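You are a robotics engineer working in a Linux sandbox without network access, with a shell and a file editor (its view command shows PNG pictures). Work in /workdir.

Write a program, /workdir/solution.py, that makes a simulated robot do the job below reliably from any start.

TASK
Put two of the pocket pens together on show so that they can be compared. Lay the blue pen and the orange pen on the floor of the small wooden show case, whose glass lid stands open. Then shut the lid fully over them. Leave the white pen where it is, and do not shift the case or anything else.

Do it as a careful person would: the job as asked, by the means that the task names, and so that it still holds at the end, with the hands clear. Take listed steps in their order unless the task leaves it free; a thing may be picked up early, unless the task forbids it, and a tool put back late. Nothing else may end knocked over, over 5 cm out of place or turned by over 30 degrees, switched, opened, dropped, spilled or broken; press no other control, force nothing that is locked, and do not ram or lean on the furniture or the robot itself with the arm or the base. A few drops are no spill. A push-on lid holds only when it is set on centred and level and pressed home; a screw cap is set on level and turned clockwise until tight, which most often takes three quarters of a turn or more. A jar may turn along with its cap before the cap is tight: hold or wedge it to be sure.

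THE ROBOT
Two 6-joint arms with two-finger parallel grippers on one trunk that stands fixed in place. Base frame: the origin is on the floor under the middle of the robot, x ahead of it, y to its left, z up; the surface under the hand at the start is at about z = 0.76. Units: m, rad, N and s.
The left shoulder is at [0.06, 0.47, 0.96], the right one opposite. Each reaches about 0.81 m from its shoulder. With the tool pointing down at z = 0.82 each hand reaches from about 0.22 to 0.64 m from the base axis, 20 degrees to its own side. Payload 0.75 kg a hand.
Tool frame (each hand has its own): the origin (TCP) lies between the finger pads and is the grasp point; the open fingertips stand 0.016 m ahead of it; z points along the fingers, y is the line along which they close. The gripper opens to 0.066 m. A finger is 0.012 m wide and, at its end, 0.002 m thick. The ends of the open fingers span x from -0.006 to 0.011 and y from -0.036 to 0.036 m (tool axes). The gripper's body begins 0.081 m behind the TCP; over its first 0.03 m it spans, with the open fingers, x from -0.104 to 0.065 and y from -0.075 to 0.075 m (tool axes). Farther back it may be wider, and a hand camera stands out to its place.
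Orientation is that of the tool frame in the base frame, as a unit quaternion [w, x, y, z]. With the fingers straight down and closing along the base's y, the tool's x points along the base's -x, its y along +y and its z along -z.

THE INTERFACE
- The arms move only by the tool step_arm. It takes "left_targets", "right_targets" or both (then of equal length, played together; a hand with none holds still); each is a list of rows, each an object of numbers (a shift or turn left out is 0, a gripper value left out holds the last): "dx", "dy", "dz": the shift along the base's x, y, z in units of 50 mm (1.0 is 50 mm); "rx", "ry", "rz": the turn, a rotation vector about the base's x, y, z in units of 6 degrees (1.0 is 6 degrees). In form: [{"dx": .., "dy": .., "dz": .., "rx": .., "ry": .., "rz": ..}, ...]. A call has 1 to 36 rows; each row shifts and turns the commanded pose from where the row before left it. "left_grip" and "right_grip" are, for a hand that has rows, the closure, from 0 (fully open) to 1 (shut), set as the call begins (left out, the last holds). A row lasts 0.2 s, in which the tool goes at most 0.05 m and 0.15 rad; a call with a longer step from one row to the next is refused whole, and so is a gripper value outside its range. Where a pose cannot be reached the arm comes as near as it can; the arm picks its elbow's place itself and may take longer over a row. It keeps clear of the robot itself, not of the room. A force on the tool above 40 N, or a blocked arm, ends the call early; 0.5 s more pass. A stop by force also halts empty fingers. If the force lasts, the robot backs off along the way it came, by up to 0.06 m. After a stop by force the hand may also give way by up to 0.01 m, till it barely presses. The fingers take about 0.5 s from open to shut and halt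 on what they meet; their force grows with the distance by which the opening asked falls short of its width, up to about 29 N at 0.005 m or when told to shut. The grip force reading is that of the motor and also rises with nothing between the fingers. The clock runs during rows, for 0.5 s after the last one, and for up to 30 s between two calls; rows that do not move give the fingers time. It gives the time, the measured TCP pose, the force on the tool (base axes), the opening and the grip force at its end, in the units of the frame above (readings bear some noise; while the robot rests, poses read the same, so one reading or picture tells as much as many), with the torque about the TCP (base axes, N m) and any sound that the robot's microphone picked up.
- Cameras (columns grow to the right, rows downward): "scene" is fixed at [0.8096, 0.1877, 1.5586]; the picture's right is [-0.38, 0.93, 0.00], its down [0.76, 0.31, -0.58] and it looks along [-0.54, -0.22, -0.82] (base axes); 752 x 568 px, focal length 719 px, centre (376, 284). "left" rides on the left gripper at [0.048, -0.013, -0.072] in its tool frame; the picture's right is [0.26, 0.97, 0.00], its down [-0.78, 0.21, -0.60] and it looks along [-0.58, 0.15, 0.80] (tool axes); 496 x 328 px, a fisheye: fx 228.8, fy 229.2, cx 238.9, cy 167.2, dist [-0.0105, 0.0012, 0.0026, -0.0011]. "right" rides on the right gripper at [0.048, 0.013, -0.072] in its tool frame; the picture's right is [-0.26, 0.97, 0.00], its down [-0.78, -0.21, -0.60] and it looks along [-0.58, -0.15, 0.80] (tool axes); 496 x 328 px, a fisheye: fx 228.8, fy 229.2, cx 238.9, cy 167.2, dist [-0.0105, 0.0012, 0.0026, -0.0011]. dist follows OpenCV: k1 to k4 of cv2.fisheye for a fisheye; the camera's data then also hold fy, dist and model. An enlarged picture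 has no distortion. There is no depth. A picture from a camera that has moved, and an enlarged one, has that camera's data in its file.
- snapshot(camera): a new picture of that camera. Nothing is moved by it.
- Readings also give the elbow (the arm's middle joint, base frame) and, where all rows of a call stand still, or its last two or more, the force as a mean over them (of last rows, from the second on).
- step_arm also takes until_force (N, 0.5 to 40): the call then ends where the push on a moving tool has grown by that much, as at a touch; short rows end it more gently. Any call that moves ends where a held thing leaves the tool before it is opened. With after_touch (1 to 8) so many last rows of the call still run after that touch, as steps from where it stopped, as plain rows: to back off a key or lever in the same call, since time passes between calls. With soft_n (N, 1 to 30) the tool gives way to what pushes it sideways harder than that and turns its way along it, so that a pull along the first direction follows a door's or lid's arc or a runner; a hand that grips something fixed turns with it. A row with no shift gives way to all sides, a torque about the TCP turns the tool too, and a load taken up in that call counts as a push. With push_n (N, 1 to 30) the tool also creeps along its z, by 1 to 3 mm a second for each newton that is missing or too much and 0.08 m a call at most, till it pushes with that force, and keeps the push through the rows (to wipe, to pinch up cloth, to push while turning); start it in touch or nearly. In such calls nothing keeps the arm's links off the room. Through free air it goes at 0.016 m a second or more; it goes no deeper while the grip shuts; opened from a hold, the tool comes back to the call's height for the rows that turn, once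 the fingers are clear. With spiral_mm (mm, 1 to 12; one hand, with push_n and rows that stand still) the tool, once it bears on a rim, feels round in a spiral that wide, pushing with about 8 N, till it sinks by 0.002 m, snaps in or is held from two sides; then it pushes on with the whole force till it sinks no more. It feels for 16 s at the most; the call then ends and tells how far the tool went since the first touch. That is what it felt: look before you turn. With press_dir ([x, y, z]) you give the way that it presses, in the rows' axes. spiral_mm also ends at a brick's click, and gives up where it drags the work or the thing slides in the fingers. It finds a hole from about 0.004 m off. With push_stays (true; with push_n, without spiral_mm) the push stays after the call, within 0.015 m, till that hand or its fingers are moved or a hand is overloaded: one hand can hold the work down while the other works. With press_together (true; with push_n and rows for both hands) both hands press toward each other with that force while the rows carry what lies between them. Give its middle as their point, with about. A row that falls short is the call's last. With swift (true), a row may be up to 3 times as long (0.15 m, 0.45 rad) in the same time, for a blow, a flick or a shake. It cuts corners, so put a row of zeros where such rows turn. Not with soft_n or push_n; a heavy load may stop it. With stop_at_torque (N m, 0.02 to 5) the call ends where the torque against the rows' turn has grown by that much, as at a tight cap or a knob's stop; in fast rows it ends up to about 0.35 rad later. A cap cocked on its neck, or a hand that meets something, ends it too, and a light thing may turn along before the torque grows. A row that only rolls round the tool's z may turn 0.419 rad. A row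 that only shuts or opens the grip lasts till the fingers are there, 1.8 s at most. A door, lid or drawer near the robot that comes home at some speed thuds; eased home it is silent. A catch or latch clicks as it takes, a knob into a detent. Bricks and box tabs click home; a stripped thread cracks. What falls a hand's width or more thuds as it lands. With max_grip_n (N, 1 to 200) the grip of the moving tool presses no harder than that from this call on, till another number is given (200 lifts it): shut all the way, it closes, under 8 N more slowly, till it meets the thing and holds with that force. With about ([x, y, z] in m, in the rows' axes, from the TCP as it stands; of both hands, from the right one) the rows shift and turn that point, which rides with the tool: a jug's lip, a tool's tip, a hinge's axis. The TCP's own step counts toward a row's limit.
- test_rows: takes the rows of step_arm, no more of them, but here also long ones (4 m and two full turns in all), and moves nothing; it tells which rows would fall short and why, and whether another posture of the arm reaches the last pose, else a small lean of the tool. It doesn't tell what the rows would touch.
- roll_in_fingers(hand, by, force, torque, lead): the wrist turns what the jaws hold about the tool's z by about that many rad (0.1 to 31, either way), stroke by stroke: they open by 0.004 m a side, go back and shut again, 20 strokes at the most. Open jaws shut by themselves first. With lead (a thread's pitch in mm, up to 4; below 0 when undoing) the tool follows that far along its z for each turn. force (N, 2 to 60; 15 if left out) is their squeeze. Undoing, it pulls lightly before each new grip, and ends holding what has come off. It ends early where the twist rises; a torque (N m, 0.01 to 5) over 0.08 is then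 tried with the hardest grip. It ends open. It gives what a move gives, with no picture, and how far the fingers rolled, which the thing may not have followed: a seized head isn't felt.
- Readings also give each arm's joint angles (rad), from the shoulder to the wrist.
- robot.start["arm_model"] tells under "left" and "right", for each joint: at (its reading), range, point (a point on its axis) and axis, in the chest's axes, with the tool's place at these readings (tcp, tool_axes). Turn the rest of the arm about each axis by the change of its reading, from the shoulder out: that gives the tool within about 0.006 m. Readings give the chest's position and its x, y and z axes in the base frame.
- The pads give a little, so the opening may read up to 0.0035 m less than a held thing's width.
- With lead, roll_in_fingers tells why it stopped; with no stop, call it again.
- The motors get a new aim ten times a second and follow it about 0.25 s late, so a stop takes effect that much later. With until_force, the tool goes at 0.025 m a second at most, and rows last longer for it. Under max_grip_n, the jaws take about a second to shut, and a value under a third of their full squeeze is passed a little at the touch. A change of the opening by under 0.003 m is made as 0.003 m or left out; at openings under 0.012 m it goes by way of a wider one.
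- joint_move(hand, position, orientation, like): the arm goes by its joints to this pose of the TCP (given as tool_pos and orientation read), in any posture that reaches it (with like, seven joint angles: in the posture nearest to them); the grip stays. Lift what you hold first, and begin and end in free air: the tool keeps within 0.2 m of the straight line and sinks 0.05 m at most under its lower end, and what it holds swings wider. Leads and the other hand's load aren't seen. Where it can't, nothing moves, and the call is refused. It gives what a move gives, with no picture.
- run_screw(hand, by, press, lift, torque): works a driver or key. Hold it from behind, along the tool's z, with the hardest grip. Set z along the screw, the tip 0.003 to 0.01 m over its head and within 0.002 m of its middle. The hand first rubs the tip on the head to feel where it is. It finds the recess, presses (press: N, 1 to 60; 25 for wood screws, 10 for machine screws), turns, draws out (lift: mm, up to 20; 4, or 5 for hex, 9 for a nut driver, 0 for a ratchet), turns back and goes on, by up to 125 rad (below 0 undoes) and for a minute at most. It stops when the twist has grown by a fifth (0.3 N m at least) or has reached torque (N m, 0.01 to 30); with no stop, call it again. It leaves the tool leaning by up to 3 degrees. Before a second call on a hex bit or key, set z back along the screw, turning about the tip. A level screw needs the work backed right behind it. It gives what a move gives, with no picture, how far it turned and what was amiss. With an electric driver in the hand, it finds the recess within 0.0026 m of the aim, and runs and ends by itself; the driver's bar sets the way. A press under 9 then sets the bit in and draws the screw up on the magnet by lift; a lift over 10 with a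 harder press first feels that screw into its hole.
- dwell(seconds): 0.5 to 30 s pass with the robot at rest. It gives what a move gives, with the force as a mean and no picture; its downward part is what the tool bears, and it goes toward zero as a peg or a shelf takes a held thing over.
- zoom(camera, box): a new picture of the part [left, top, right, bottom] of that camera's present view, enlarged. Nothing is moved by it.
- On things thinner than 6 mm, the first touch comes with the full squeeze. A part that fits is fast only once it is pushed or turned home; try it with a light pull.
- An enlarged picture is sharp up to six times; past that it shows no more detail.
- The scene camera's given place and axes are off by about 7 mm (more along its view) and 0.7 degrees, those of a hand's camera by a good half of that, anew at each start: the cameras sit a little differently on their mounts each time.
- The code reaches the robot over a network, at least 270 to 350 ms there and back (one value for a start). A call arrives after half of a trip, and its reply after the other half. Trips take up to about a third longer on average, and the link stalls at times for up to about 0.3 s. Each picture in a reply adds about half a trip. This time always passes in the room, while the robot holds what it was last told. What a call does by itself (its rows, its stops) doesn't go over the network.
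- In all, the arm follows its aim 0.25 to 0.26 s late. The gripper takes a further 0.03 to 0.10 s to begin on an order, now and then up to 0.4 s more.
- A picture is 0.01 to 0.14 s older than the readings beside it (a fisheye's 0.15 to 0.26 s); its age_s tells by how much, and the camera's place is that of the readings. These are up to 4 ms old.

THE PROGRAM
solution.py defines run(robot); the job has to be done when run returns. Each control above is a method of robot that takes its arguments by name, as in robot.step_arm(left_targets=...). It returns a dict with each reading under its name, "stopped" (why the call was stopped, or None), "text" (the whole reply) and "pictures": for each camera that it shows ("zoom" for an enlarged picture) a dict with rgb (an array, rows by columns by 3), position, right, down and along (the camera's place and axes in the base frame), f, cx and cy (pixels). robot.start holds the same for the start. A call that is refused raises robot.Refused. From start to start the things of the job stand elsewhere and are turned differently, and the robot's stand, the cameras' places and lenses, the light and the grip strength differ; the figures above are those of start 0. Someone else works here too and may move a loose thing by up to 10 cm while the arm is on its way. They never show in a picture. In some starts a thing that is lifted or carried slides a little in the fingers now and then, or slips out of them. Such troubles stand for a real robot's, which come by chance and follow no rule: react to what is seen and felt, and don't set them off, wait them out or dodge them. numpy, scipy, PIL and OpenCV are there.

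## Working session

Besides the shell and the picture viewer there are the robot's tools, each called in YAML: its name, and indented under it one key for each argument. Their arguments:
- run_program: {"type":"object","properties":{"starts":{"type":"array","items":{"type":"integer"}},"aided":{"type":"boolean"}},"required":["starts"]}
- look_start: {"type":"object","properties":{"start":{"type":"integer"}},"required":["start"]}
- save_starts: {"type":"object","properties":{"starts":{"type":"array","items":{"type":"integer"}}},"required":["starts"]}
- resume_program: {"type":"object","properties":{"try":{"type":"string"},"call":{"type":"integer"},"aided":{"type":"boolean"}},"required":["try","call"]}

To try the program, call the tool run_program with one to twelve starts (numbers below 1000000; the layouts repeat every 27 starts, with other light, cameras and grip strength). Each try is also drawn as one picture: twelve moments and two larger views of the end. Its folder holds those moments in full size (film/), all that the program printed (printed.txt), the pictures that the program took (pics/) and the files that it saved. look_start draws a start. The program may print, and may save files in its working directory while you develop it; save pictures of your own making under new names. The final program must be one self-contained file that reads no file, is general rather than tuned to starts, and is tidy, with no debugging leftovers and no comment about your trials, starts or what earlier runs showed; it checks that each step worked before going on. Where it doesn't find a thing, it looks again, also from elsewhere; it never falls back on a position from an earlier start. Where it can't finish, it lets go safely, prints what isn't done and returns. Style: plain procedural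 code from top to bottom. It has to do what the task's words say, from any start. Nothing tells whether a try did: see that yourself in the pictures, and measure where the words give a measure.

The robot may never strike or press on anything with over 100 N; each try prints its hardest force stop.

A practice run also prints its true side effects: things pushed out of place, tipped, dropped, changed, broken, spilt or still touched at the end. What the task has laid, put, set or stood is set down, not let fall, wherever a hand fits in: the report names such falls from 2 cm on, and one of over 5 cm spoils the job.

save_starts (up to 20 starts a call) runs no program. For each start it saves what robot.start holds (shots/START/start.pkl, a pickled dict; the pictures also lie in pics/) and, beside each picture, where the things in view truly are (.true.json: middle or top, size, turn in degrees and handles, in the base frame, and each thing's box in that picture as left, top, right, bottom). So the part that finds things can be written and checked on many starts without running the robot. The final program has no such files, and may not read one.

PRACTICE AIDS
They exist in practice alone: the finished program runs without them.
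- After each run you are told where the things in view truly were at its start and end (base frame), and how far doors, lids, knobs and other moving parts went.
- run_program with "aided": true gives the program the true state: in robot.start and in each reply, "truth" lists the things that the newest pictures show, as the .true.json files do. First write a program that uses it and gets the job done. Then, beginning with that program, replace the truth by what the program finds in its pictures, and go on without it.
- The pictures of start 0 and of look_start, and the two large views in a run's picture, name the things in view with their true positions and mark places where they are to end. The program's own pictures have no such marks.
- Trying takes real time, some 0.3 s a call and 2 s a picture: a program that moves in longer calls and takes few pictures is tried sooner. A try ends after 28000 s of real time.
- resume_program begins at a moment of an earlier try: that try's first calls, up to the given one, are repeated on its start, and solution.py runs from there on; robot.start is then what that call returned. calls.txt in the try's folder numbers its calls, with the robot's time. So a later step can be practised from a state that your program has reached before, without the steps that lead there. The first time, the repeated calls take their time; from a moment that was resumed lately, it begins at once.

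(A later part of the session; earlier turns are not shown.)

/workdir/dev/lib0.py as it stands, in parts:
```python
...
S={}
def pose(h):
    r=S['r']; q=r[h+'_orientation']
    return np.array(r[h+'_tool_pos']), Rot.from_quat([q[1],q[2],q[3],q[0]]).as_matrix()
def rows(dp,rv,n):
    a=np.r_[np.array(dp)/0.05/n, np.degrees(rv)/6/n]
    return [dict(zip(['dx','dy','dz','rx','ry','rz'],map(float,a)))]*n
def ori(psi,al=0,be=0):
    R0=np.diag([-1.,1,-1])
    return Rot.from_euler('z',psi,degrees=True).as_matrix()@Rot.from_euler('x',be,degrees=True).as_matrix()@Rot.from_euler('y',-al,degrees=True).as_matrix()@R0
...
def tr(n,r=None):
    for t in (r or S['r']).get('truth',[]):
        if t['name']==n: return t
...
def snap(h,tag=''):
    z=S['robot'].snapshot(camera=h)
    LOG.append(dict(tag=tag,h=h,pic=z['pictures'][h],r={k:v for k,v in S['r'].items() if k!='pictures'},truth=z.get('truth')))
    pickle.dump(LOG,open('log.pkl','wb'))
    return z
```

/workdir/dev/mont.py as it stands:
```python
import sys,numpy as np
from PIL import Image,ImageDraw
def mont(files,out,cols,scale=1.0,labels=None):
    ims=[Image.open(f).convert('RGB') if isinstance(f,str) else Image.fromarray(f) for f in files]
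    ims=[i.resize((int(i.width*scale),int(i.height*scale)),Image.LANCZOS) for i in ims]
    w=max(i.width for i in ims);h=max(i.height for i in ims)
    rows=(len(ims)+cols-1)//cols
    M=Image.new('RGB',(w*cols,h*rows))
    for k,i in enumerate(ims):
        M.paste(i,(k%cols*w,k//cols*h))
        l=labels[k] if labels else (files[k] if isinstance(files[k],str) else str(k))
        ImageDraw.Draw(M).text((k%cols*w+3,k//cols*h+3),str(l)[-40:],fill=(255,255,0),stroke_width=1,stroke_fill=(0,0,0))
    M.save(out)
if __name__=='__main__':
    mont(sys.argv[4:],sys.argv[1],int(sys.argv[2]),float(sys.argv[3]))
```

run_program:
  starts: [0]
  aided: true

```text
start 0: the program ran to its end; ended at 55 s after 39 calls; force stops 0; side effects: case lid is still touched; picture: runs/004_start0/film.png
truly, at the start (base frame, m): blue slider pen middle [0.48, 0.213, 0.765], turned 6.0 degrees; show case floor top [0.43, -0.06, 0.766], turned -90.0 degrees; orange slider pen middle [0.464, -0.201, 0.765], turned 125.0 degrees; show case lid middle [0.501, -0.06, 0.843], turned to 100.0 degrees (shut 0.0, open 100.0); orange pen thumb slider middle [0.458, -0.192, 0.772], slid to 0.0 (shut 0.0, open 0.008); show case middle [0.43, -0.06, 0.773], turned -90.0 degrees; white slider pen middle [0.428, 0.18, 0.765], turned 0.0 degrees; white pen thumb slider middle [0.438, 0.18, 0.772], slid to 0.0 (shut 0.0, open 0.008); carabiner gate middle [0.606, -0.38, 0.767], turned to -0.0 degrees (shut 0.0, open 32.0); steel carabiner middle [0.619, -0.379, 0.767], turned -82.0 degrees; blue pen thumb slider middle [0.49, 0.214, 0.772], slid to 0.0 (shut 0.0, open 0.008); capsule cap middle [0.62, -0.447, 0.802], turned -90.0 degrees; pill capsule middle [0.62, -0.447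, 0.782], turned -90.0 degrees; felt tray middle [0.665, -0.432, 0.768], turned -90.0 degrees
truly, at the end (base frame, m): blue slider pen middle [0.48, 0.213, 0.765], turned 6.0 degrees; show case floor top [0.43, -0.06, 0.766], turned -90.0 degrees; orange slider pen middle [0.464, -0.201, 0.765], turned 125.0 degrees; show case lid middle [0.444, -0.06, 0.826], turned to 38.7 degrees (shut 0.0, open 100.0); show case middle [0.43, -0.06, 0.773], turned -90.0 degrees; orange pen thumb slider middle [0.458, -0.192, 0.772], slid to 0.0 (shut 0.0, open 0.008); white pen thumb slider middle [0.438, 0.18, 0.772], slid to 0.0 (shut 0.0, open 0.008); white slider pen middle [0.428, 0.18, 0.765], turned 0.0 degrees; blue pen thumb slider middle [0.49, 0.214, 0.772], slid to 0.0 (shut 0.0, open 0.008); carabiner gate middle [0.606, -0.38, 0.767], turned to -0.0 degrees (shut 0.0, open 32.0); striped linen tea towel middle [0.791, 0.0, 0.761], its own corners [[0.581, 0.305, 0.761], [0.584, -0.295, 0.761], [1.006, -0.299, 0.761], [1.004, 0.301, 0.762]], 100% lying open; steel carabiner middle [0.619, -0.379, 0.767], turned -82.0 degrees; pocket scale middle [0.672, 0.398, 0.769], turned -93.0 degrees
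truly, parts that move: show case lid turns from 0 (shut) to 100 (open) degrees: 100 at the start, 38.7 to 100 on the way, 38.7 at the end; orange pen thumb slider slides from 0 (shut) to 8 (open) mm: 0 at the start, 0 to 0 on the way, 0 at the end; white pen thumb slider slides from 0 (shut) to 8 (open) mm: 0 at the start, 0 to 0 on the way, 0 at the end; carabiner gate turns from 0 (shut) to 32 (open) degrees: -0 at the start, -0 to -0 on the way, -0 at the end; blue pen thumb slider slides from 0 (shut) to 8 (open) mm: 0 at the start, 0 to 0 on the way, 0 at the end; tare key slides from 0 (shut) to 2 (open) mm: -0 at the start, -0 to -0 on the way, -0 at the end; scale power key slides from 0 (shut) to 2 (open) mm: -0 at the start, -0 to -0 on the way, -0 at the end
-0.822] 0.0459 0.2
90 44.1 [0.4894, -0.063, 0.8847] [-0.133, 0.707, -0.693, 0.031] F [21.0, 20.1, -1.3] q [0.778, 0.738, 0.0, 1.051, -0.065, 1.087, -0.792] 0.0459 0.3
{'name': 'show case lid', 'centre': [0.498, -0.06, 0.843], 'handles': [[0.505, -0.06, 0.906]], 'moves': 'turns', 'axis': [0.0, 1.0, 0.0], 'pivot': [0.487, -0.06, 0.786], 'now': 96.5, 'shut_open': [0.0, 100.0]} {'name': 'show case', 'centre': [0.43, -0.06, 0.773], 'size': [0.146, 0.112, 0.026], 'yaw': -90.0, 'tilt': 0, 'foot_top_z': [0.76, 0.786]}
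80 47.0 [0.4656, -0.059, 0.9052] [-0.153, 0.706, -0.691, 0.031] F [16.0, 16.0, -1.4] q [0.815, 0.634, 0.0, 1.176, -0.077, 1.026, -0.749] 0.0459 0.1
{'name': 'show case lid', 'centre': [0.488, -0.06, 0.844], 'handles': [[0.486, -0.06, 0.908]], 'moves': 'turns', 'axis': [0.0, 1.0, 0.0], 'pivot': [0.487, -0.06, 0.786], 'now': 87.4, 'shut_open': [0.0, 100.0]} {'name': 'show case', 'centre': [0.43, -0.06, 0.773], 'size': [0.146, 0.112, 0.026], 'yaw': -90.0, 'tilt': 0, 'foot_top_z': [0.76, 0.786]}
70 49.6 [0.447, -0.0592, 0.9025] [-0.154, 0.706, -0.69, 0.031] F [17.3, 18.7, -0.6] q [0.841, 0.59, 0.0, 1.264, -0.091, 0.986, -0.714] 0.0459 0.1
{'name': 'show case lid', 'centre': [0.479, -0.06, 0.844], 'handles': [[0.466, -0.06, 0.906]], 'moves': 'turns', 'axis': [0.0, 1.0, 0.0], 'pivot': [0.487, -0.06, 0.786], 'now': 78.0, 'shut_open': [0.0, 100.0]} {'name': 'show case', 'centre': [0.43, -0.06, 0.773], 'size': [0.146, 0.112, 0.026], 'yaw': -90.0, 'tilt': 0, 'foot_top_z': [0.76, 0.786]}
60 52.1 [0.4261, -0.0602, 0.8954] [-0.154, 0.707, -0.689, 0.03] F [15.4, 17.9, -1.6] q [0.873, 0.546, 0.0, 1.365, -0.105, 0.929, -0.675] 0.0459 0.1
{'name': 'show case lid', 'centre': [0.452, -0.06, 0.832], 'handles': [[0.409, -0.06, 0.879]], 'moves': 'turns', 'axis': [0.0, 1.0, 0.0], 'pivot': [0.487, -0.06, 0.786], 'now': 48.3, 'shut_open': [0.0, 100.0]} {'name': 'show case', 'centre': [0.43, -0.06, 0.773], 'size': [0.146, 0.112, 0.026], 'yaw': -90.0, 'tilt': 0, 'foot_top_z': [0.76, 0.786]}
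50 54.6 [0.41, -0.0616, 0.8828] [-0.153, 0.707, -0.689, 0.031] F [14.5, 16.1, -2.1] q [0.897, 0.527, 0.0, 1.443, -0.12, 0.873, -0.637] 0.0459 0.1
{'name': 'show case lid', 'centre': [0.444, -0.06, 0.826], 'handles': [[0.395, -0.06, 0.865]], 'moves': 'turns', 'axis': [0.0, 1.0, 0.0], 'pivot': [0.487, -0.06, 0.786], 'now': 38.7, 'shut_open': [0.0, 100.0]} {'name': 'show case', 'centre': [0.43, -0.06, 0.773], 'size': [0.146, 0.112, 0.026], 'yaw': -90.0, 'tilt': 0, 'foot_top_z': [0.76, 0.786]}
```

```bash
cd /workdir; D=runs/004_start0; ls $D $D/pics | grep -v json | tr '\n' ' '; grep -v "^{" $D/printed.txt | head -9; python3 dev/mont.py dev/m1.png 3 0.85 $(ls $D/pics/*zoom.png)
```

```text
runs/004_start0: calls.txt film film.png log.pkl pics printed.txt solution.py  runs/004_start0/pics: 000_left.png 000_right.png 000_scene.png 003_zoom.png 006_zoom.png 010_zoom.png 015_right.png 019_right.png 022_right.png 026_right.png 031_right.png 035_right.png 036_zoom.png 038_zoom.png 041_zoom.png 043_zoom.png 046_zoom.png 048_zoom.png  3.9 [0.4504, 0.16, 1.0002] [0.453, -0.171, 0.871, 0.084] F [0.6, -2.2, 4.5] q [0.998, 0.354, 0.0, 1.576, -1.026, 1.213, 1.775] 0.0121 0.1
 11.6 [0.4498, 0.1612, 0.9979] [0.253, 0.499, 0.736, 0.381] F [-8.5, 14.2, -2.7] q [0.997, 0.358, 0.0, 1.576, -1.019, 1.218, 0.192] 0.0118 0.1
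 19.4 [0.3995, -0.0592, 0.9497] [0.001, 0.003, 1.0, 0.0] F [-18.2, -21.6, -6.4] q [0.88, 0.67, 0.0, 0.93, 0.0, 1.541, 0.883] 0.0118 0.0
 25.0 [0.3999, -0.0601, 0.9306] [-0.122, 0.707, -0.696, -0.001] F [14.2, 17.5, 0.1] q [0.885, 0.489, 0.0, 1.328, -0.023, 1.082, -0.695] 0.0118 0.1
 28.1 [0.3999, -0.0314, 0.8987] [-0.154, 0.707, -0.69, 0.033] F [-12.6, -18.5, -2.1] q [0.951, 0.565, 0.0, 1.319, -0.136, 0.963, -0.583] 0.0118 0.1
 31.4 [0.4088, -0.0603, 0.8354] [-0.181, 0.707, -0.683, 0.001] F [3.0, 5.6, 0.5] q [0.876, 0.571, 0.0, 1.557, -0.044, 0.653, -0.7] 0.0118 0.0
 41.1 [0.5095, -0.0612, 0.9015] [-0.151, 0.706, -0.691, 0.032] F [-13.8, -12.5, -0.5] q [0.754, 0.766, 0.0, 0.949, -0.056, 1.122, -0.822] 0.0459 0.2
90 44.1 [0.4894, -0.063, 0.8847] [-0.133, 0.707, -0.693, 0.031] F [21.0, 20.1, -1.3] q [0.778, 0.738, 0.0, 1.051, -0.065, 1.087, -0.792] 0.0459 0.3
80 47.0 [0.4656, -0.059, 0.9052] [-0.153, 0.706, -0.691, 0.031] F [16.0, 16.0, -1.4] q [0.815, 0.634, 0.0, 1.176, -0.077, 1.026, -0.749] 0.0459 0.1
```

View /workdir/dev/m1.png

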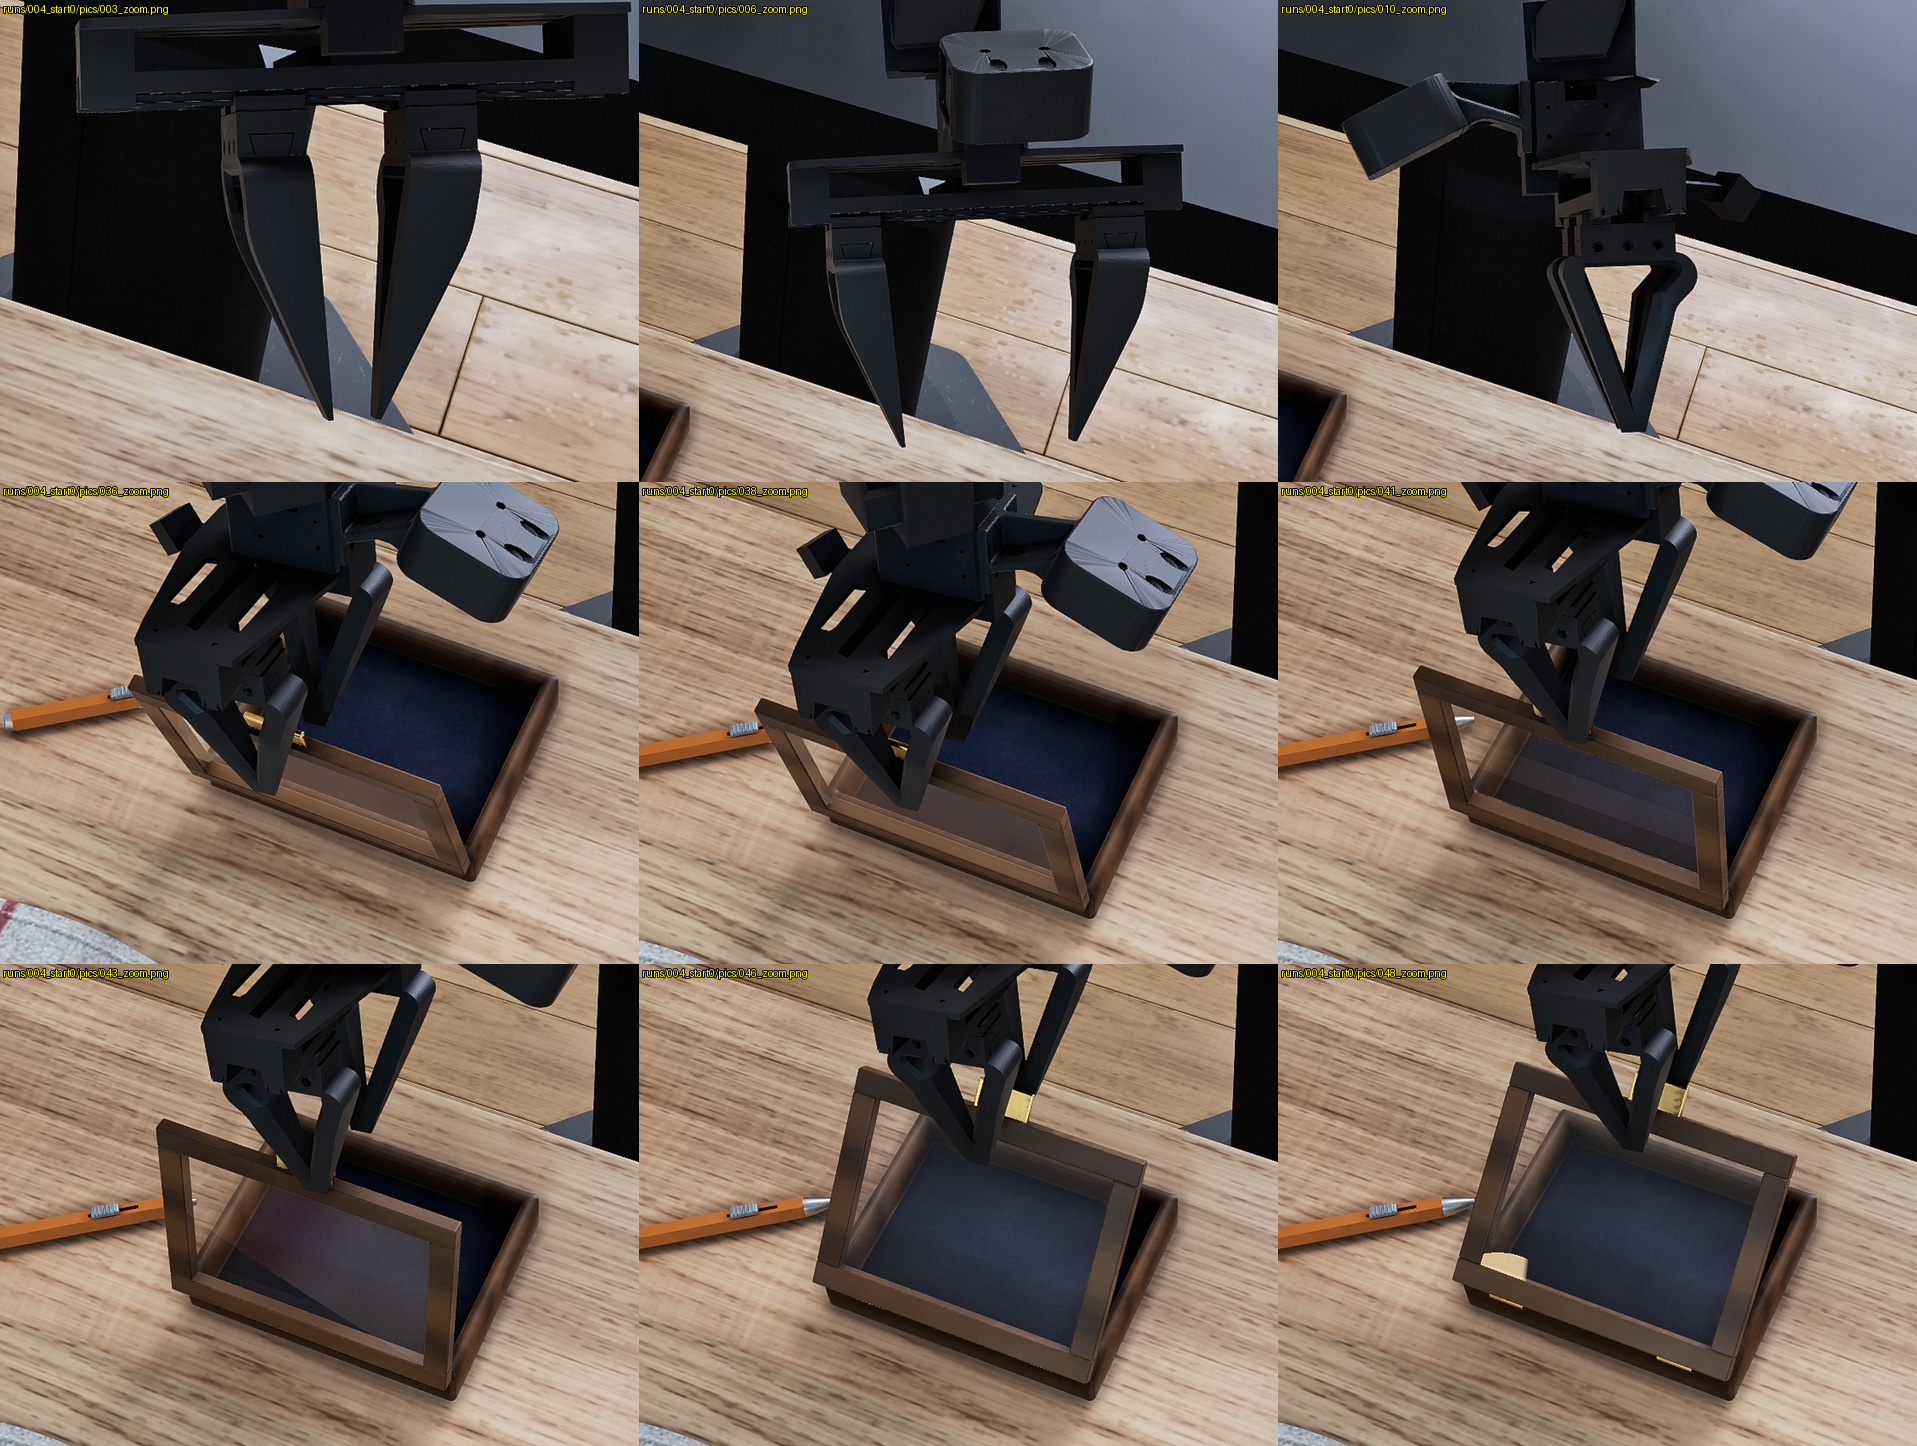

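```bash
cd /workdir; D=runs/004_start0; python3 dev/mont.py dev/m1.png 3 1.25 $(ls $D/pics/0[1-9]*right.png)
cat dev/lib0.py > solution.py; cat >> solution.py <<'E'
def run(robot):
    S['robot']=robot; S['r']=robot.start
    rng=np.random.default_rng(1)
    data=[]
    cmd={h:pose(h) for h in ['left','right']}
    def to(h,p,R,v=0.025,**kw):
        p0,R0=cmd[h]
        rv=Rot.from_matrix(R@R0.T).as_rotvec(); dp=np.array(p)-p0
        n=int(max(1,np.ceil(np.linalg.norm(dp)/v),np.ceil(np.linalg.norm(rv)/0.12)))
        S['r']=robot.step_arm(**{h+'_targets':rows(dp,rv,n)},**kw)
        cmd[h]=(np.array(p),R)
        if S['r']['stopped']: print('STOP',S['r']['stopped'])
        data.append(dict(h=h,p=np.array(p),R=R,r={k:v for k,v in S['r'].items() if k not in('pictures','truth')}))
    cx,cy,_=tr('show case')['centre']
    for h,s in [('right',1),('left',-1)]:
        o='left' if h=='right' else 'right'
        to(o,[0.33,0.33*s,1.02],ori(0))
        to(h,[cx-0.05,cy-s*0.1,0.98],ori(90*s,15,-10*s),**{h+'_grip':0.8})
        for k in range(8):
            p=np.array([cx-0.05,cy-s*0.02,0.89])+rng.uniform(-1,1,3)*[0.02,0.03,0.05]
            R=ori(90*s+rng.uniform(-15,15),rng.uniform(12,22),-s*rng.uniform(10,20))
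            to(h,p,R); snap(h)
            if k<3:
                for j in range(2):
                    d=rng.normal(size=3); d*=0.004/np.linalg.norm(d)
                    for i in range(4): p=p+d; to(h,p,R)
                    for i in range(4): p=p-d; to(h,p,R)
                    to(h,p,R)
        to(h,[cx-0.05,cy-s*0.1,0.98],ori(90*s,15,-10*s))
        for k in range(10):
            p=np.array([0.40,-s*0.21,0.86])+rng.uniform(-1,1,3)*[0.08,0.03,0.03]
            R=ori(s*rng.uniform(-30,100),15,0)
            to(h,p,R)
            for i in range(2):
                p=p-[0,0,0.015]; to(h,p,R,v=0.005)
            p=p+[0,0,0.02]; to(h,p,R,v=0.005)
        to(h,[0.33,-0.33*s,1.02],ori(0))
    pickle.dump((robot.start['arm_model'],data),open('data.pkl','wb'))
E
```

```text
(no output)
```

View /workdir/dev/m1.png

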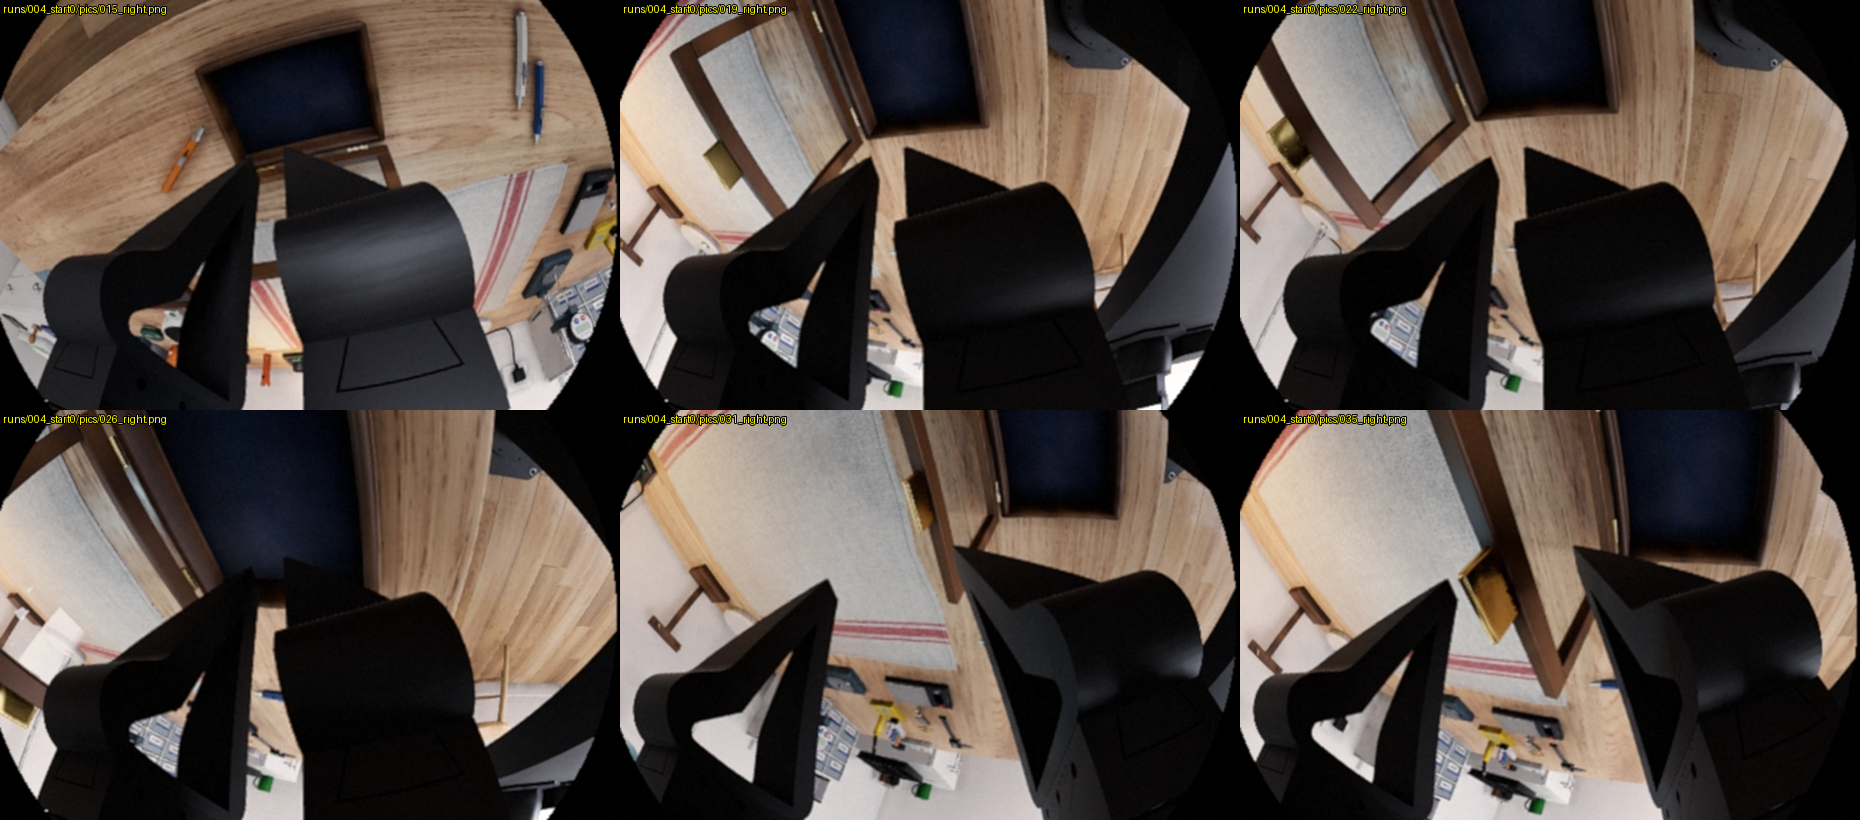

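run_program:
  starts: [2,29]
  aided: true

```text
start 2: the program ran to its end; ended at 326 s after 228 calls; force stops 0; side effects: none; picture: runs/005_start2/film.png
truly, at the start (base frame, m): blue slider pen middle [0.338, 0.166, 0.765], turned 24.0 degrees; show case floor top [0.38, 0.026, 0.766], turned -90.0 degrees; orange slider pen middle [0.482, -0.179, 0.765], turned -54.0 degrees; show case lid middle [0.451, 0.026, 0.843], turned to 100.0 degrees (shut 0.0, open 100.0); blue pen thumb slider middle [0.348, 0.17, 0.772], slid to 0.0 (shut 0.0, open 0.008); white pen thumb slider middle [0.388, 0.266, 0.772], slid to 0.0 (shut 0.0, open 0.008); white slider pen middle [0.378, 0.266, 0.765], turned 0.0 degrees; orange pen thumb slider middle [0.488, -0.188, 0.772], slid to 0.0 (shut 0.0, open 0.008); show case middle [0.38, 0.026, 0.773], turned -90.0 degrees; tare key middle [0.576, 0.216, 0.777], slid to -0.0 (shut 0.0, open 0.002); scale power key middle [0.58, 0.284, 0.777], slid to -0.0 (shut 0.0, open 0.002); pocket scale middle [0.622, 0.248, 0.769], turned -93.0 degrees; check weight middle [0.645, 0.34, 0.772], turned -90.0 degrees; striped linen tea towel middle [0.741, -0.15, 0.761], its own corners [[0.531, 0.155, 0.761], [0.534, -0.445, 0.761], [0.956, -0.449, 0.761], [0.954, 0.151, 0.762]], 100% lying open; steel setting block middle [0.658, 0.415, 0.765], turned -78.0 degrees
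truly, at the end (base frame, m): blue slider pen middle [0.338, 0.166, 0.765], turned 24.0 degrees; show case floor top [0.38, 0.026, 0.766], turned -90.0 degrees; orange slider pen middle [0.482, -0.179, 0.765], turned -54.0 degrees; show case lid middle [0.451, 0.026, 0.843], turned to 100.0 degrees (shut 0.0, open 100.0); white slider pen middle [0.378, 0.266, 0.765], turned 0.0 degrees; blue pen thumb slider middle [0.348, 0.17, 0.772], slid to 0.0 (shut 0.0, open 0.008); scale power key middle [0.58, 0.284, 0.777], slid to -0.0 (shut 0.0, open 0.002); tare key middle [0.576, 0.216, 0.777], slid to -0.0 (shut 0.0, open 0.002); show case middle [0.38, 0.026, 0.773], turned -90.0 degrees; pocket scale middle [0.622, 0.248, 0.769], turned -93.0 degrees; carabiner gate middle [0.556, -0.53, 0.767], turned to -0.0 degrees (shut 0.0, open 32.0); check weight middle [0.645, 0.34, 0.772], turned -90.0 degrees; steel carabiner middle [0.569, -0.529, 0.767], turned -82.0 degrees; digital caliper middle [0.582, 0.491, 0.763], turned -88.0 degrees; capsule cap middle [0.57, -0.597, 0.802], turned -90.0 degrees; steel setting block middle [0.658, 0.415, 0.765], turned -78.0 degrees
truly, parts that move: show case lid turns from 0 (shut) to 100 (open) degrees: 100 at the start, 100 to 100 on the way, 100 at the end; blue pen thumb slider slides from 0 (shut) to 8 (open) mm: 0 at the start, 0 to 0 on the way, 0 at the end; white pen thumb slider slides from 0 (shut) to 8 (open) mm: 0 at the start, 0 to 0 on the way, 0 at the end; orange pen thumb slider slides from 0 (shut) to 8 (open) mm: 0 at the start, 0 to 0 on the way, 0 at the end; tare key slides from 0 (shut) to 2 (open) mm: -0 at the start, -0 to -0 on the way, -0 at the end; scale power key slides from 0 (shut) to 2 (open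) mm: -0 at the start, -0 to -0 on the way, -0 at the end; caliper slider slides from 0 (shut) to 150 (open) mm: -0 at the start, -0 to -0 on the way, -0 at the end; carabiner gate turns from 0 (shut) to 32 (open) degrees: -0 at the start, -0 to -0 on the way, -0 at the end

start 29: the program ran to its end; ended at 314 s after 228 calls; force stops 0; side effects: none; picture: runs/005_start29/film.png
truly, at the start (base frame, m): blue slider pen middle [0.338, 0.166, 0.765], turned 24.0 degrees; show case floor top [0.38, 0.026, 0.766], turned -90.0 degrees; orange slider pen middle [0.482, -0.179, 0.765], turned -54.0 degrees; show case lid middle [0.451, 0.026, 0.843], turned to 100.0 degrees (shut 0.0, open 100.0); blue pen thumb slider middle [0.348, 0.17, 0.772], slid to 0.0 (shut 0.0, open 0.008); show case middle [0.38, 0.026, 0.773], turned -90.0 degrees; white pen thumb slider middle [0.388, 0.266, 0.772], slid to 0.0 (shut 0.0, open 0.008); white slider pen middle [0.378, 0.266, 0.765], turned 0.0 degrees; orange pen thumb slider middle [0.488, -0.188, 0.772], slid to 0.0 (shut 0.0, open 0.008); tare key middle [0.576, 0.216, 0.777], slid to -0.0 (shut 0.0, open 0.002); scale power key middle [0.58, 0.284, 0.777], slid to -0.0 (shut 0.0, open 0.002); pocket scale middle [0.622, 0.248, 0.769], turned -93.0 degrees
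truly, at the end (base frame, m): blue slider pen middle [0.338, 0.166, 0.765], turned 24.0 degrees; show case floor top [0.38, 0.026, 0.766], turned -90.0 degrees; orange slider pen middle [0.482, -0.179, 0.765], turned -54.0 degrees; show case lid middle [0.451, 0.026, 0.843], turned to 100.0 degrees (shut 0.0, open 100.0); white slider pen middle [0.378, 0.266, 0.765], turned 0.0 degrees; blue pen thumb slider middle [0.348, 0.17, 0.772], slid to 0.0 (shut 0.0, open 0.008); orange pen thumb slider middle [0.488, -0.188, 0.772], slid to 0.0 (shut 0.0, open 0.008); scale power key middle [0.58, 0.284, 0.777], slid to -0.0 (shut 0.0, open 0.002); tare key middle [0.576, 0.216, 0.777], slid to -0.0 (shut 0.0, open 0.002); show case middle [0.38, 0.026, 0.773], turned -90.0 degrees; pocket scale middle [0.622, 0.248, 0.769], turned -93.0 degrees; check weight middle [0.645, 0.34, 0.772], turned -90.0 degrees; digital caliper middle [0.582, 0.491, 0.763], turned -88.0 degrees; steel setting block middle [0.658, 0.415, 0.765], turned -78.0 degrees; pill capsule middle [0.57, -0.597, 0.782], turned -90.0 degrees; caliper slider middle [0.589, 0.565, 0.767], slid to -0.0 (shut 0.0, open 0.15)
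truly, parts that move: show case lid turns from 0 (shut) to 100 (open) degrees: 100 at the start, 100 to 100 on the way, 100 at the end; blue pen thumb slider slides from 0 (shut) to 8 (open) mm: 0 at the start, 0 to 0 on the way, 0 at the end; white pen thumb slider slides from 0 (shut) to 8 (open) mm: 0 at the start, 0 to 0 on the way, 0 at the end; orange pen thumb slider slides from 0 (shut) to 8 (open) mm: 0 at the start, 0 to 0 on the way, 0 at the end; tare key slides from 0 (shut) to 2 (open) mm: -0 at the start, -0 to -0 on the way, -0 at the end; scale power key slides from 0 (shut) to 2 (open) mm: -0 at the start, -0 to -0 on the way, -0 at the end; caliper slider slides from 0 (shut) to 150 (open) mm: -0 at the start, -0 to -0 on the way, -0 at the end; gauge zero key slides from 0 (shut) to 2 (open) mm: -0 at the start, -0 to -0 on the way, -0 at the end
```

```bash
cd /workdir; cat > dev/kin.py <<'E'
import numpy as np
from scipy.spatial.transform import Rotation as Rot
J=[0,1,3,4,5,6]
def fk(m,q):
    R=np.eye(3); t=np.array([0,0,0.96]); ax=[];pt=[]
    for k,j in enumerate(J):
        a=np.array(m['axis'][j]); a=a/np.linalg.norm(a); p=np.array(m['point'][j])
        ax.append(R@a); pt.append(R@p+t)
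        Rj=Rot.from_rotvec(a*(q[k]-m['at'][j])).as_matrix()
        t=t+R@(p-Rj@p); R=R@Rj
    p=R@np.array(m['tcp'])+t; Rt=R@Rot.from_matrix(np.array(m['tool_axes']).T).as_matrix()
    ax=np.array(ax); pt=np.array(pt)
    return p,Rt,np.r_[np.cross(ax,p-pt).T,ax.T]
def ik(m,p,R,q):
    q=np.array(q,float)
    for i in range(30):
        p0,R0,Jm=fk(m,q); e=np.r_[p-p0,Rot.from_matrix(R@R0.T).as_rotvec()]
        if np.abs(e).max()<1e-6: break
        q+=np.clip(np.linalg.solve(Jm.T@Jm+1e-6*np.eye(6),Jm.T@e),-.3,.3)
    return q
def rpose(r,h):
    q=r[h+'_orientation']
    return np.array(r[h+'_tool_pos']), Rot.from_quat([q[1],q[2],q[3],q[0]]).as_matrix()
E
cat > dev/an1.py <<'E'
import pickle,sys; from kin import *
np.set_printoptions(precision=1,suppress=True,linewidth=200,formatter={'float':lambda x:f'{x:6.1f}'})
M,D=pickle.load(open(sys.argv[1],'rb'))
prev={}; A=[]
for i,d in enumerate(D):
    h=d['h'];r=d['r'];q=np.array(r[h+'_joint angles'])[J]
    p,R,Jm=fk(M[h],q); pr,Rr=rpose(r,h)
    qc=ik(M[h],d['p'],d['R'],q)
    tau=Jm.T@np.r_[r[h+'_contact_force'],r[h+'_wrist_torque']]
    dq=qc-prev.get(h,qc); prev[h]=qc
    A.append(np.r_[qc-q,tau,p-pr,h=='left'])
    if int(sys.argv[2])<=i<int(sys.argv[3]): print(h[0],'dq',dq*1e3,'e',(qc-q)*1e3,'tau',tau,'ep',(d['p']-pr)*1e3)
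A=np.array(A)
print('fk err',np.abs(A[:,12:15]).max(0)*1e3)
for s in (0,1):
  B=A[A[:,15]==s]
  for j in range(6):
    c=np.polyfit(B[:,j],B[:,6+j],1); print(s,j,c.round(2).tolist(),np.std(B[:,6+j]-np.polyval(c,B[:,j])).round(2),np.percentile(B[:,j]*1e3,[2,15,50,85,98]))
E
cd dev; python3 an1.py ../runs/005_start2/data.pkl 1 24;  python3 an1.py ../runs/005_start2/data.pkl 58 84 | head -26; python3 an1.py ../runs/005_start29/data.pkl 0 0
```

```text
r dq [   0.0    0.0    0.0    0.0    0.0    0.0] e [  16.1  -16.4   19.4  -25.7  -32.2   19.9] tau [  -0.1   -0.9   -3.5   -0.1   -1.8   -0.0] ep [  -1.8    2.5    3.0]
r dq [ 110.0  413.9 -221.5  -15.6 -239.4 -127.8] e [  14.0   11.5   -5.1  -36.4  -31.7   30.1] tau [  -0.3    0.5    4.7   -0.0    3.5    0.1] ep [   0.9    6.5   -2.6]
r dq [   6.8    1.5   -8.8   -3.3    7.4    8.7] e [  13.8    8.0    0.1  -35.7  -24.3   35.8] tau [  -0.8    1.3    5.3   -0.1    3.2    0.0] ep [  -0.6    4.7   -2.4]
r dq [   6.8    1.6   -9.0   -3.3    7.5    8.6] e [  12.7    7.6   -3.9  -34.0  -19.8   35.4] tau [  -0.4    1.2    5.3   -0.0    3.1    0.1] ep [   0.4    4.4   -2.0]
r dq [   6.8    1.8   -9.3   -3.2    7.6    8.5] e [  12.4    9.4   -6.2  -35.2  -17.2   34.8] tau [  -0.3    1.6    5.4   -0.1    3.1    0.0] ep [  -0.0    4.9   -1.8]
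r dq [   6.7    1.9   -9.5   -3.1    7.7    8.4] e [  13.2    9.3   -2.7  -35.3  -18.5   34.2] tau [   0.2    1.1    5.1    0.1    3.1    0.0] ep [  -0.7    4.6   -2.8]
r dq [  -6.7   -1.9    9.5    3.1   -7.7   -8.4] e [   6.4    5.4    7.8  -30.2  -28.2   27.8] tau [   0.0   -2.1   -0.2   -0.0    0.7   -0.0] ep [   1.6    1.6   -4.6]
r dq [  -6.8   -1.8    9.3    3.2   -7.6   -8.5] e [   6.7    3.6   10.1  -30.0  -28.8   28.4] tau [   0.1   -3.1   -2.7   -0.0   -0.7   -0.0] ep [   1.6    1.4   -4.0]
r dq [  -6.8   -1.6    9.0    3.3   -7.5   -8.6] e [   5.8    2.0    9.1  -30.7  -29.3   28.8] tau [  -0.3   -2.7   -2.7   -0.1   -0.8   -0.0] ep [   1.9    1.7   -2.7]
r dq [  -6.8   -1.5    8.8    3.3   -7.4   -8.7] e [   6.0    0.5   13.9  -30.4  -31.7   27.1] tau [   0.6   -2.9   -2.7    0.1   -0.7   -0.0] ep [   1.9    0.5   -3.3]
r dq [  -0.0    0.0   -0.0    0.0    0.0   -0.0] e [   6.0    0.5   10.9  -30.4  -29.7   28.1] tau [   0.2   -3.0   -3.0   -0.0   -0.9   -0.0] ep [   1.9    1.4   -2.1]
r dq [  -3.2   -1.6   -9.8    1.6   11.5   -4.1] e [   7.9   -1.1    1.1  -30.8  -20.2   29.9] tau [   0.6    0.3    2.2    0.1    1.2   -0.0] ep [   1.7    2.9    1.7]
r dq [  -3.1   -1.5  -10.1    1.6   11.5   -4.1] e [   6.7   -2.6   -1.9  -29.2  -18.7   26.9] tau [   0.9    2.2    5.0    0.1    2.6   -0.0] ep [   2.9    3.7    3.5]
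r dq [  -3.1   -1.3  -10.3    1.5   11.6   -4.0] e [   8.6   -3.9   -2.2  -29.6  -21.1   28.9] tau [   0.7    2.2    4.7    0.1    2.4   -0.0] ep [   2.7    4.3    4.3]
r dq [  -3.1   -1.2  -10.5    1.5   11.7   -3.9] e [   7.5   -5.1    1.2  -30.1  -21.4   25.9] tau [   0.6    2.3    4.8    0.0    2.5   -0.0] ep [   2.5    3.3    3.8]
r dq [   3.1    1.2   10.5   -1.5  -11.7    3.9] e [  10.6   -3.9   11.8  -31.6  -31.1   29.9] tau [  -0.2   -2.2   -2.9   -0.1   -1.1   -0.0] ep [   0.4    2.7    0.3]
r dq [   3.1    1.3   10.3   -1.5  -11.6    4.0] e [  13.7   -3.6   12.1  -33.2  -30.7   33.9] tau [  -0.3   -2.0   -3.0   -0.1   -1.3   -0.1] ep [  -1.1    3.3   -0.4]
r dq [   3.1    1.5   10.1   -1.6  -11.5    4.1] e [  12.9   -2.1   10.1  -34.8  -30.2   36.9] tau [  -0.3   -1.9   -2.6   -0.1   -1.0   -0.0] ep [  -1.1    3.9   -0.3]
r dq [   3.2    1.6    9.8   -1.6  -11.5    4.1] e [  14.0   -0.5   13.9  -34.4  -32.7   37.1] tau [  -0.9   -2.7   -3.2   -0.1   -1.2    0.0] ep [  -1.7    3.3   -2.1]
r dq [  -0.0   -0.0   -0.0    0.0    0.0   -0.0] e [  14.0   -0.5   12.9  -34.4  -32.7   37.1] tau [  -0.6   -2.7   -2.8   -0.1   -0.9    0.0] ep [  -1.5    3.4   -1.8]
r dq [  44.8  -36.0    1.6 -151.8   86.5  387.6] e [  15.9  -29.5   -1.5  -39.1    0.9   42.7] tau [  -0.5    0.6   -4.5   -0.2   -3.7    0.0] ep [  -0.5    4.6   17.9]
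r dq [   5.8   -9.1   16.2   -3.2   -6.1    8.4] e [  14.7  -28.6   -1.3  -39.3   -6.3   37.1] tau [   0.1    0.5   -5.1   -0.1   -3.7   -0.0] ep [   0.6    5.6   17.2]
r dq [   5.9   -9.0   15.9   -3.2   -5.9    8.5] e [  13.6  -28.6   -1.4  -38.6   -9.2   38.6] tau [   0.3   -0.1   -5.3   -0.1   -3.5   -0.0] ep [   0.4    5.9   17.7]
fk err [   0.7    0.7    1.1]
0 0 [-44.7, 0.42] 0.58 [  -4.4    4.4    8.5   13.6   15.2]
0 1 [-66.92, -0.13] 2.01 [ -34.2  -24.0   -2.9   14.5   22.0]
0 2 [-187.49, -0.64] 3.11 [ -22.8  -15.5   -1.7   10.2   22.4]
0 3 [0.2, 0.01] 0.17 [ -44.8  -36.0  -30.7  -12.4   12.5]
0 4 [5.55, -0.1] 2.11 [ -44.9  -30.2   -6.5    6.8   15.9]
0 5 [0.01, -0.01] 0.04 [  -8.2   11.5   28.8   38.7   50.6]
1 0 [-39.02, 0.3] 0.46 [  -1.4    1.9    6.7   12.0   14.4]
1 1 [-95.82, -0.27] 1.72 [ -34.1  -26.0   -6.5   11.6   18.6]
1 2 [-170.3, -0.09] 2.81 [ -21.2  -11.8   -1.0    9.1   18.0]
1 3 [-0.27, -0.01] 0.15 [ -45.8  -39.2  -26.1   -9.3    4.4]
1 4 [-10.83, -0.12] 1.68 [ -30.8  -22.2   -7.3    3.9   18.5]
1 5 [0.32, -0.0] 0.04 [  -5.8    5.1   21.2   41.1   46.0]
r dq [   0.0   -0.0    0.0   -0.0   -0.0    0.0] e [   8.2  -29.8    3.1  -34.3   -6.8   35.7] tau [   1.4    0.2   -4.9   -0.0   -3.5    0.0] ep [   2.4    3.0   17.8]
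r dq [  57.0  -97.3  210.2  -60.4 -137.9  226.8] e [  15.2  -28.0    4.3  -44.8   -6.7   49.5] tau [   0.6    0.6   -4.8   -0.2   -3.1    0.1] ep [  -0.3    4.6   15.6]
r dq [ -99.7  -79.6  -13.1  203.2   37.5 -456.9] e [   7.5  -33.7   -3.8  -31.6  -13.1   30.6] tau [   0.4    4.5    2.4    0.1   -0.1   -0.0] ep [   2.8    4.4   20.7]
r dq [  58.6  101.9 -122.6    0.2   52.6  -84.4] e [  15.0    5.2    5.6  -38.4  -21.5   39.1] tau [  -0.7    1.7    5.5   -0.1    3.2   -0.1] ep [  -2.0    3.4   -3.0]
r dq [-107.3 -171.4  233.2  243.8 -125.1 -285.5] e [   5.7  -39.2   22.8  -19.7  -29.6   20.6] tau [   0.0    1.1   -4.2    0.1   -2.8   -0.0] ep [   0.6   -0.0   14.3]
r dq [  -6.2   31.4   19.4  -11.8  -28.6   79.3] e [  10.5   -3.8   16.2  -40.4  -30.2   50.9] tau [   0.2   -2.2   -2.9    0.0   -0.9   -0.1] ep [   0.9   -0.1   -2.0]
r dq [ -53.4 -150.5  -64.8  -67.3  314.9  123.0] e [  13.1  -36.4   10.4  -28.7  -20.2   30.9] tau [   0.7    4.0    2.3    0.3   -0.2    0.0] ep [  -0.4    0.9   14.4]
r dq [-341.6  -13.9  382.0  288.6 -168.4 -590.0] e [   7.4   -4.3   19.4  -18.1  -43.7   14.9] tau [  -0.1   -1.4   -3.4    0.3   -1.2   -0.0] ep [   2.2   -0.5   -3.4]
r dq [  -0.0   29.2   17.3   12.6  -44.3  -18.8] e [   9.4   10.9   16.7  -19.6  -45.0   17.1] tau [   0.6   -2.5   -2.2    0.4    0.0   -0.1] ep [   0.8   -0.6   -9.1]
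r dq [  -0.0   31.1   14.9   14.2  -43.7  -20.2] e [  13.4   10.0   14.6  -22.4  -42.7   24.9] tau [   0.3   -2.5   -2.1    0.3   -0.0   -0.0] ep [   0.2    0.4   -8.2]
r dq [   0.0  -41.1  -20.4  -18.5   58.4   26.6] e [  13.4  -25.0    3.2  -23.9  -33.3   25.5] tau [  -0.2    3.6    1.9   -0.4   -0.6   -0.0] ep [   5.4    4.1    8.8]
r dq [ 157.8 -124.1  116.8 -442.5 -122.2 1673.4] e [  15.2  -11.1    1.0  -28.5    3.5   40.9] tau [  -0.0    0.7   -3.9   -0.0   -2.8    0.1] ep [  -1.2    2.0    4.4]
r dq [   0.0   31.3   18.9   -8.7  -49.6   11.2] e [  14.2   20.1   -1.1  -26.1   -4.1   38.1] tau [  -0.4   -2.1   -2.2   -0.1   -0.3    0.0] ep [  -1.5    1.5   -7.1]
r dq [   0.0   33.5   16.4  -10.2  -49.3   12.6] e [  14.2   26.6   -3.8  -28.3   -3.4   39.7] tau [  -0.8   -2.3   -2.0   -0.2   -0.1    0.0] ep [  -1.3    1.2   -8.8]
r dq [  -0.0  -44.2  -22.4   13.2   65.8  -16.5] e [  12.2  -11.5  -14.2  -23.1    5.4   34.2] tau [   0.3    3.5    2.1    0.2   -0.2    0.0] ep [   2.9    5.4    8.6]
r dq [-314.9  173.8 -247.5  441.9  214.5 -1720.0] e [   7.2    5.3   10.3  -16.2  -37.2   14.2] tau [   1.5    1.2    5.1   -0.2    2.6   -0.1] ep [   2.5    0.9   -4.9]
r dq [  -0.0   28.0   15.7   11.2  -41.7  -17.2] e [  11.2    5.3   25.1  -17.0  -52.9   18.0] tau [   0.1   -2.5   -1.7    0.2    0.2   -0.1] ep [   0.0   -0.2   -8.9]
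r dq [  -0.0   29.8   13.3   12.4  -40.9  -18.3] e [  13.2    5.1   24.4  -18.6  -51.8   19.7] tau [  -0.2   -2.7   -2.0    0.1    0.1   -0.0] ep [  -0.7    0.1   -8.3]
r dq [   0.0  -39.3  -18.3  -16.2   54.7   24.1] e [  13.2  -34.2    9.1  -22.9  -41.1   26.8] tau [   0.2    3.8    2.0   -0.2   -0.5    0.0] ep [   5.7    3.1   10.9]
r dq [ 220.2  108.7 -215.6 -515.0    8.1 2057.1] e [   6.4   22.4  -24.6   -6.9   16.1    8.9] tau [  -0.8    0.6    4.8    0.1    2.7    0.0] ep [   1.5    3.5   -3.8]
r dq [   0.0   24.7   15.7   -7.5  -39.5   11.3] e [   4.4   22.2  -10.9   -4.4    6.6    8.2] tau [   0.1   -2.6   -2.0   -0.0   -0.1    0.1] ep [  -0.6    1.6   -7.4]
r dq [   0.0   26.4   13.2   -8.2  -38.6   11.9] e [   4.4   20.6   -9.7   -3.6    6.0    4.1] tau [  -0.3   -2.8   -2.0   -0.2   -0.1    0.0] ep [  -0.6    1.5   -7.2]
r dq [  -0.0  -34.8  -18.1   10.8   51.7  -15.7] e [   4.4  -14.2  -22.9    0.2   17.6    0.4] tau [   0.0    3.5    3.1    0.2    0.6   -0.0] ep [   3.7    4.9   12.3]
r dq [ -26.9  -80.3   56.0  -65.3  106.8  411.4] e [  -6.4  -24.6   -3.8    5.9   11.4   -3.2] tau [   1.2    0.5   -4.7    0.1   -3.7    0.0] ep [   2.0   -1.2   11.8]
r dq [   0.0   24.8   17.2   -8.8  -40.3   14.6] e [  -4.4    0.2   -3.6    8.1   -0.9   -2.5] tau [   0.4   -1.2   -3.0   -0.1   -1.2    0.0] ep [   1.7   -0.3    0.8]
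r dq [   0.0   26.5   14.8   -9.7  -39.5   15.3] e [  -4.4   19.7   -9.8    8.4    2.6   -6.2] tau [  -0.0   -2.4   -2.0   -0.2   -0.1    0.0] ep [   0.9   -0.8   -6.7]
fk err [   0.8    0.9    1.1]
0 0 [-52.26, 0.41] 0.54 [  -3.6    2.1    6.3   11.2   12.9]
0 1 [-63.28, -0.04] 1.98 [ -33.5  -22.8   -1.1   14.9   22.7]
0 2 [-193.71, -1.27] 2.97 [ -27.7  -16.0   -5.4    6.8   16.0]
0 3 [0.75, 0.04] 0.18 [ -44.2  -32.4  -27.9  -10.4    8.9]
0 4 [9.55, -0.06] 2.09 [ -45.1  -28.6   -9.0    8.5   19.8]
0 5 [-0.12, 0.0] 0.04 [ -11.3   10.3   23.8   32.0   47.5]
1 0 [-61.22, 0.48] 0.41 [   0.5    3.9    7.3   12.3   13.2]
1 1 [-90.08, -0.41] 1.71 [ -34.8  -28.1  -10.6   10.4   19.8]
1 2 [-134.35, 0.74] 2.9 [ -21.2   -8.1    4.5   16.4   25.5]
1 3 [-0.54, -0.02] 0.15 [ -47.2  -42.5  -31.9  -12.0   -0.4]
1 4 [-8.64, -0.13] 1.69 [ -36.9  -29.3  -15.8    1.1   17.5]
1 5 [0.17, -0.0] 0.04 [  -0.9   11.1   32.8   47.9   51.9]
```

```bash
cd /workdir/dev; cat > an2.py <<'E'
import pickle,sys; from kin import *
import matplotlib; matplotlib.use('Agg')
import matplotlib.pyplot as plt
M,D=pickle.load(open(sys.argv[1],'rb'))
A=[];prev={}
for i,d in enumerate(D):
    h=d['h'];r=d['r'];q=np.array(r[h+'_joint angles'])[J]
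    p,R,Jm=fk(M[h],q); pr,Rr=rpose(r,h)
    qc=ik(M[h],d['p'],d['R'],q); dq=qc-prev.get(h,qc); prev[h]=qc
    A.append(np.r_[(d['p']-pr)*1e3,Rot.from_matrix(d['R']@Rr.T).as_rotvec()*1e3,(qc-q)*1e3,np.clip(dq*1e3,-50,50),r[h+'_contact_force']])
A=np.array(A)
f,ax=plt.subplots(6,1,figsize=(18,13))
for k,(s,t) in enumerate([(0,'ep'),(3,'er'),(6,'eq123'),(9,'eq456'),(12,'dq123'),(18,'F')]):
    ax[k].plot(A[:,s:s+3],'.-'); ax[k].set_title(t); ax[k].grid()
plt.tight_layout(); plt.savefig('m1.png',dpi=90)
E
python3 an2.py ../runs/005_start2/data.pkl 2>&1 | tail -1; pip list 2>/dev/null
```

```text
ModuleNotFoundError: No module named 'matplotlib'
```

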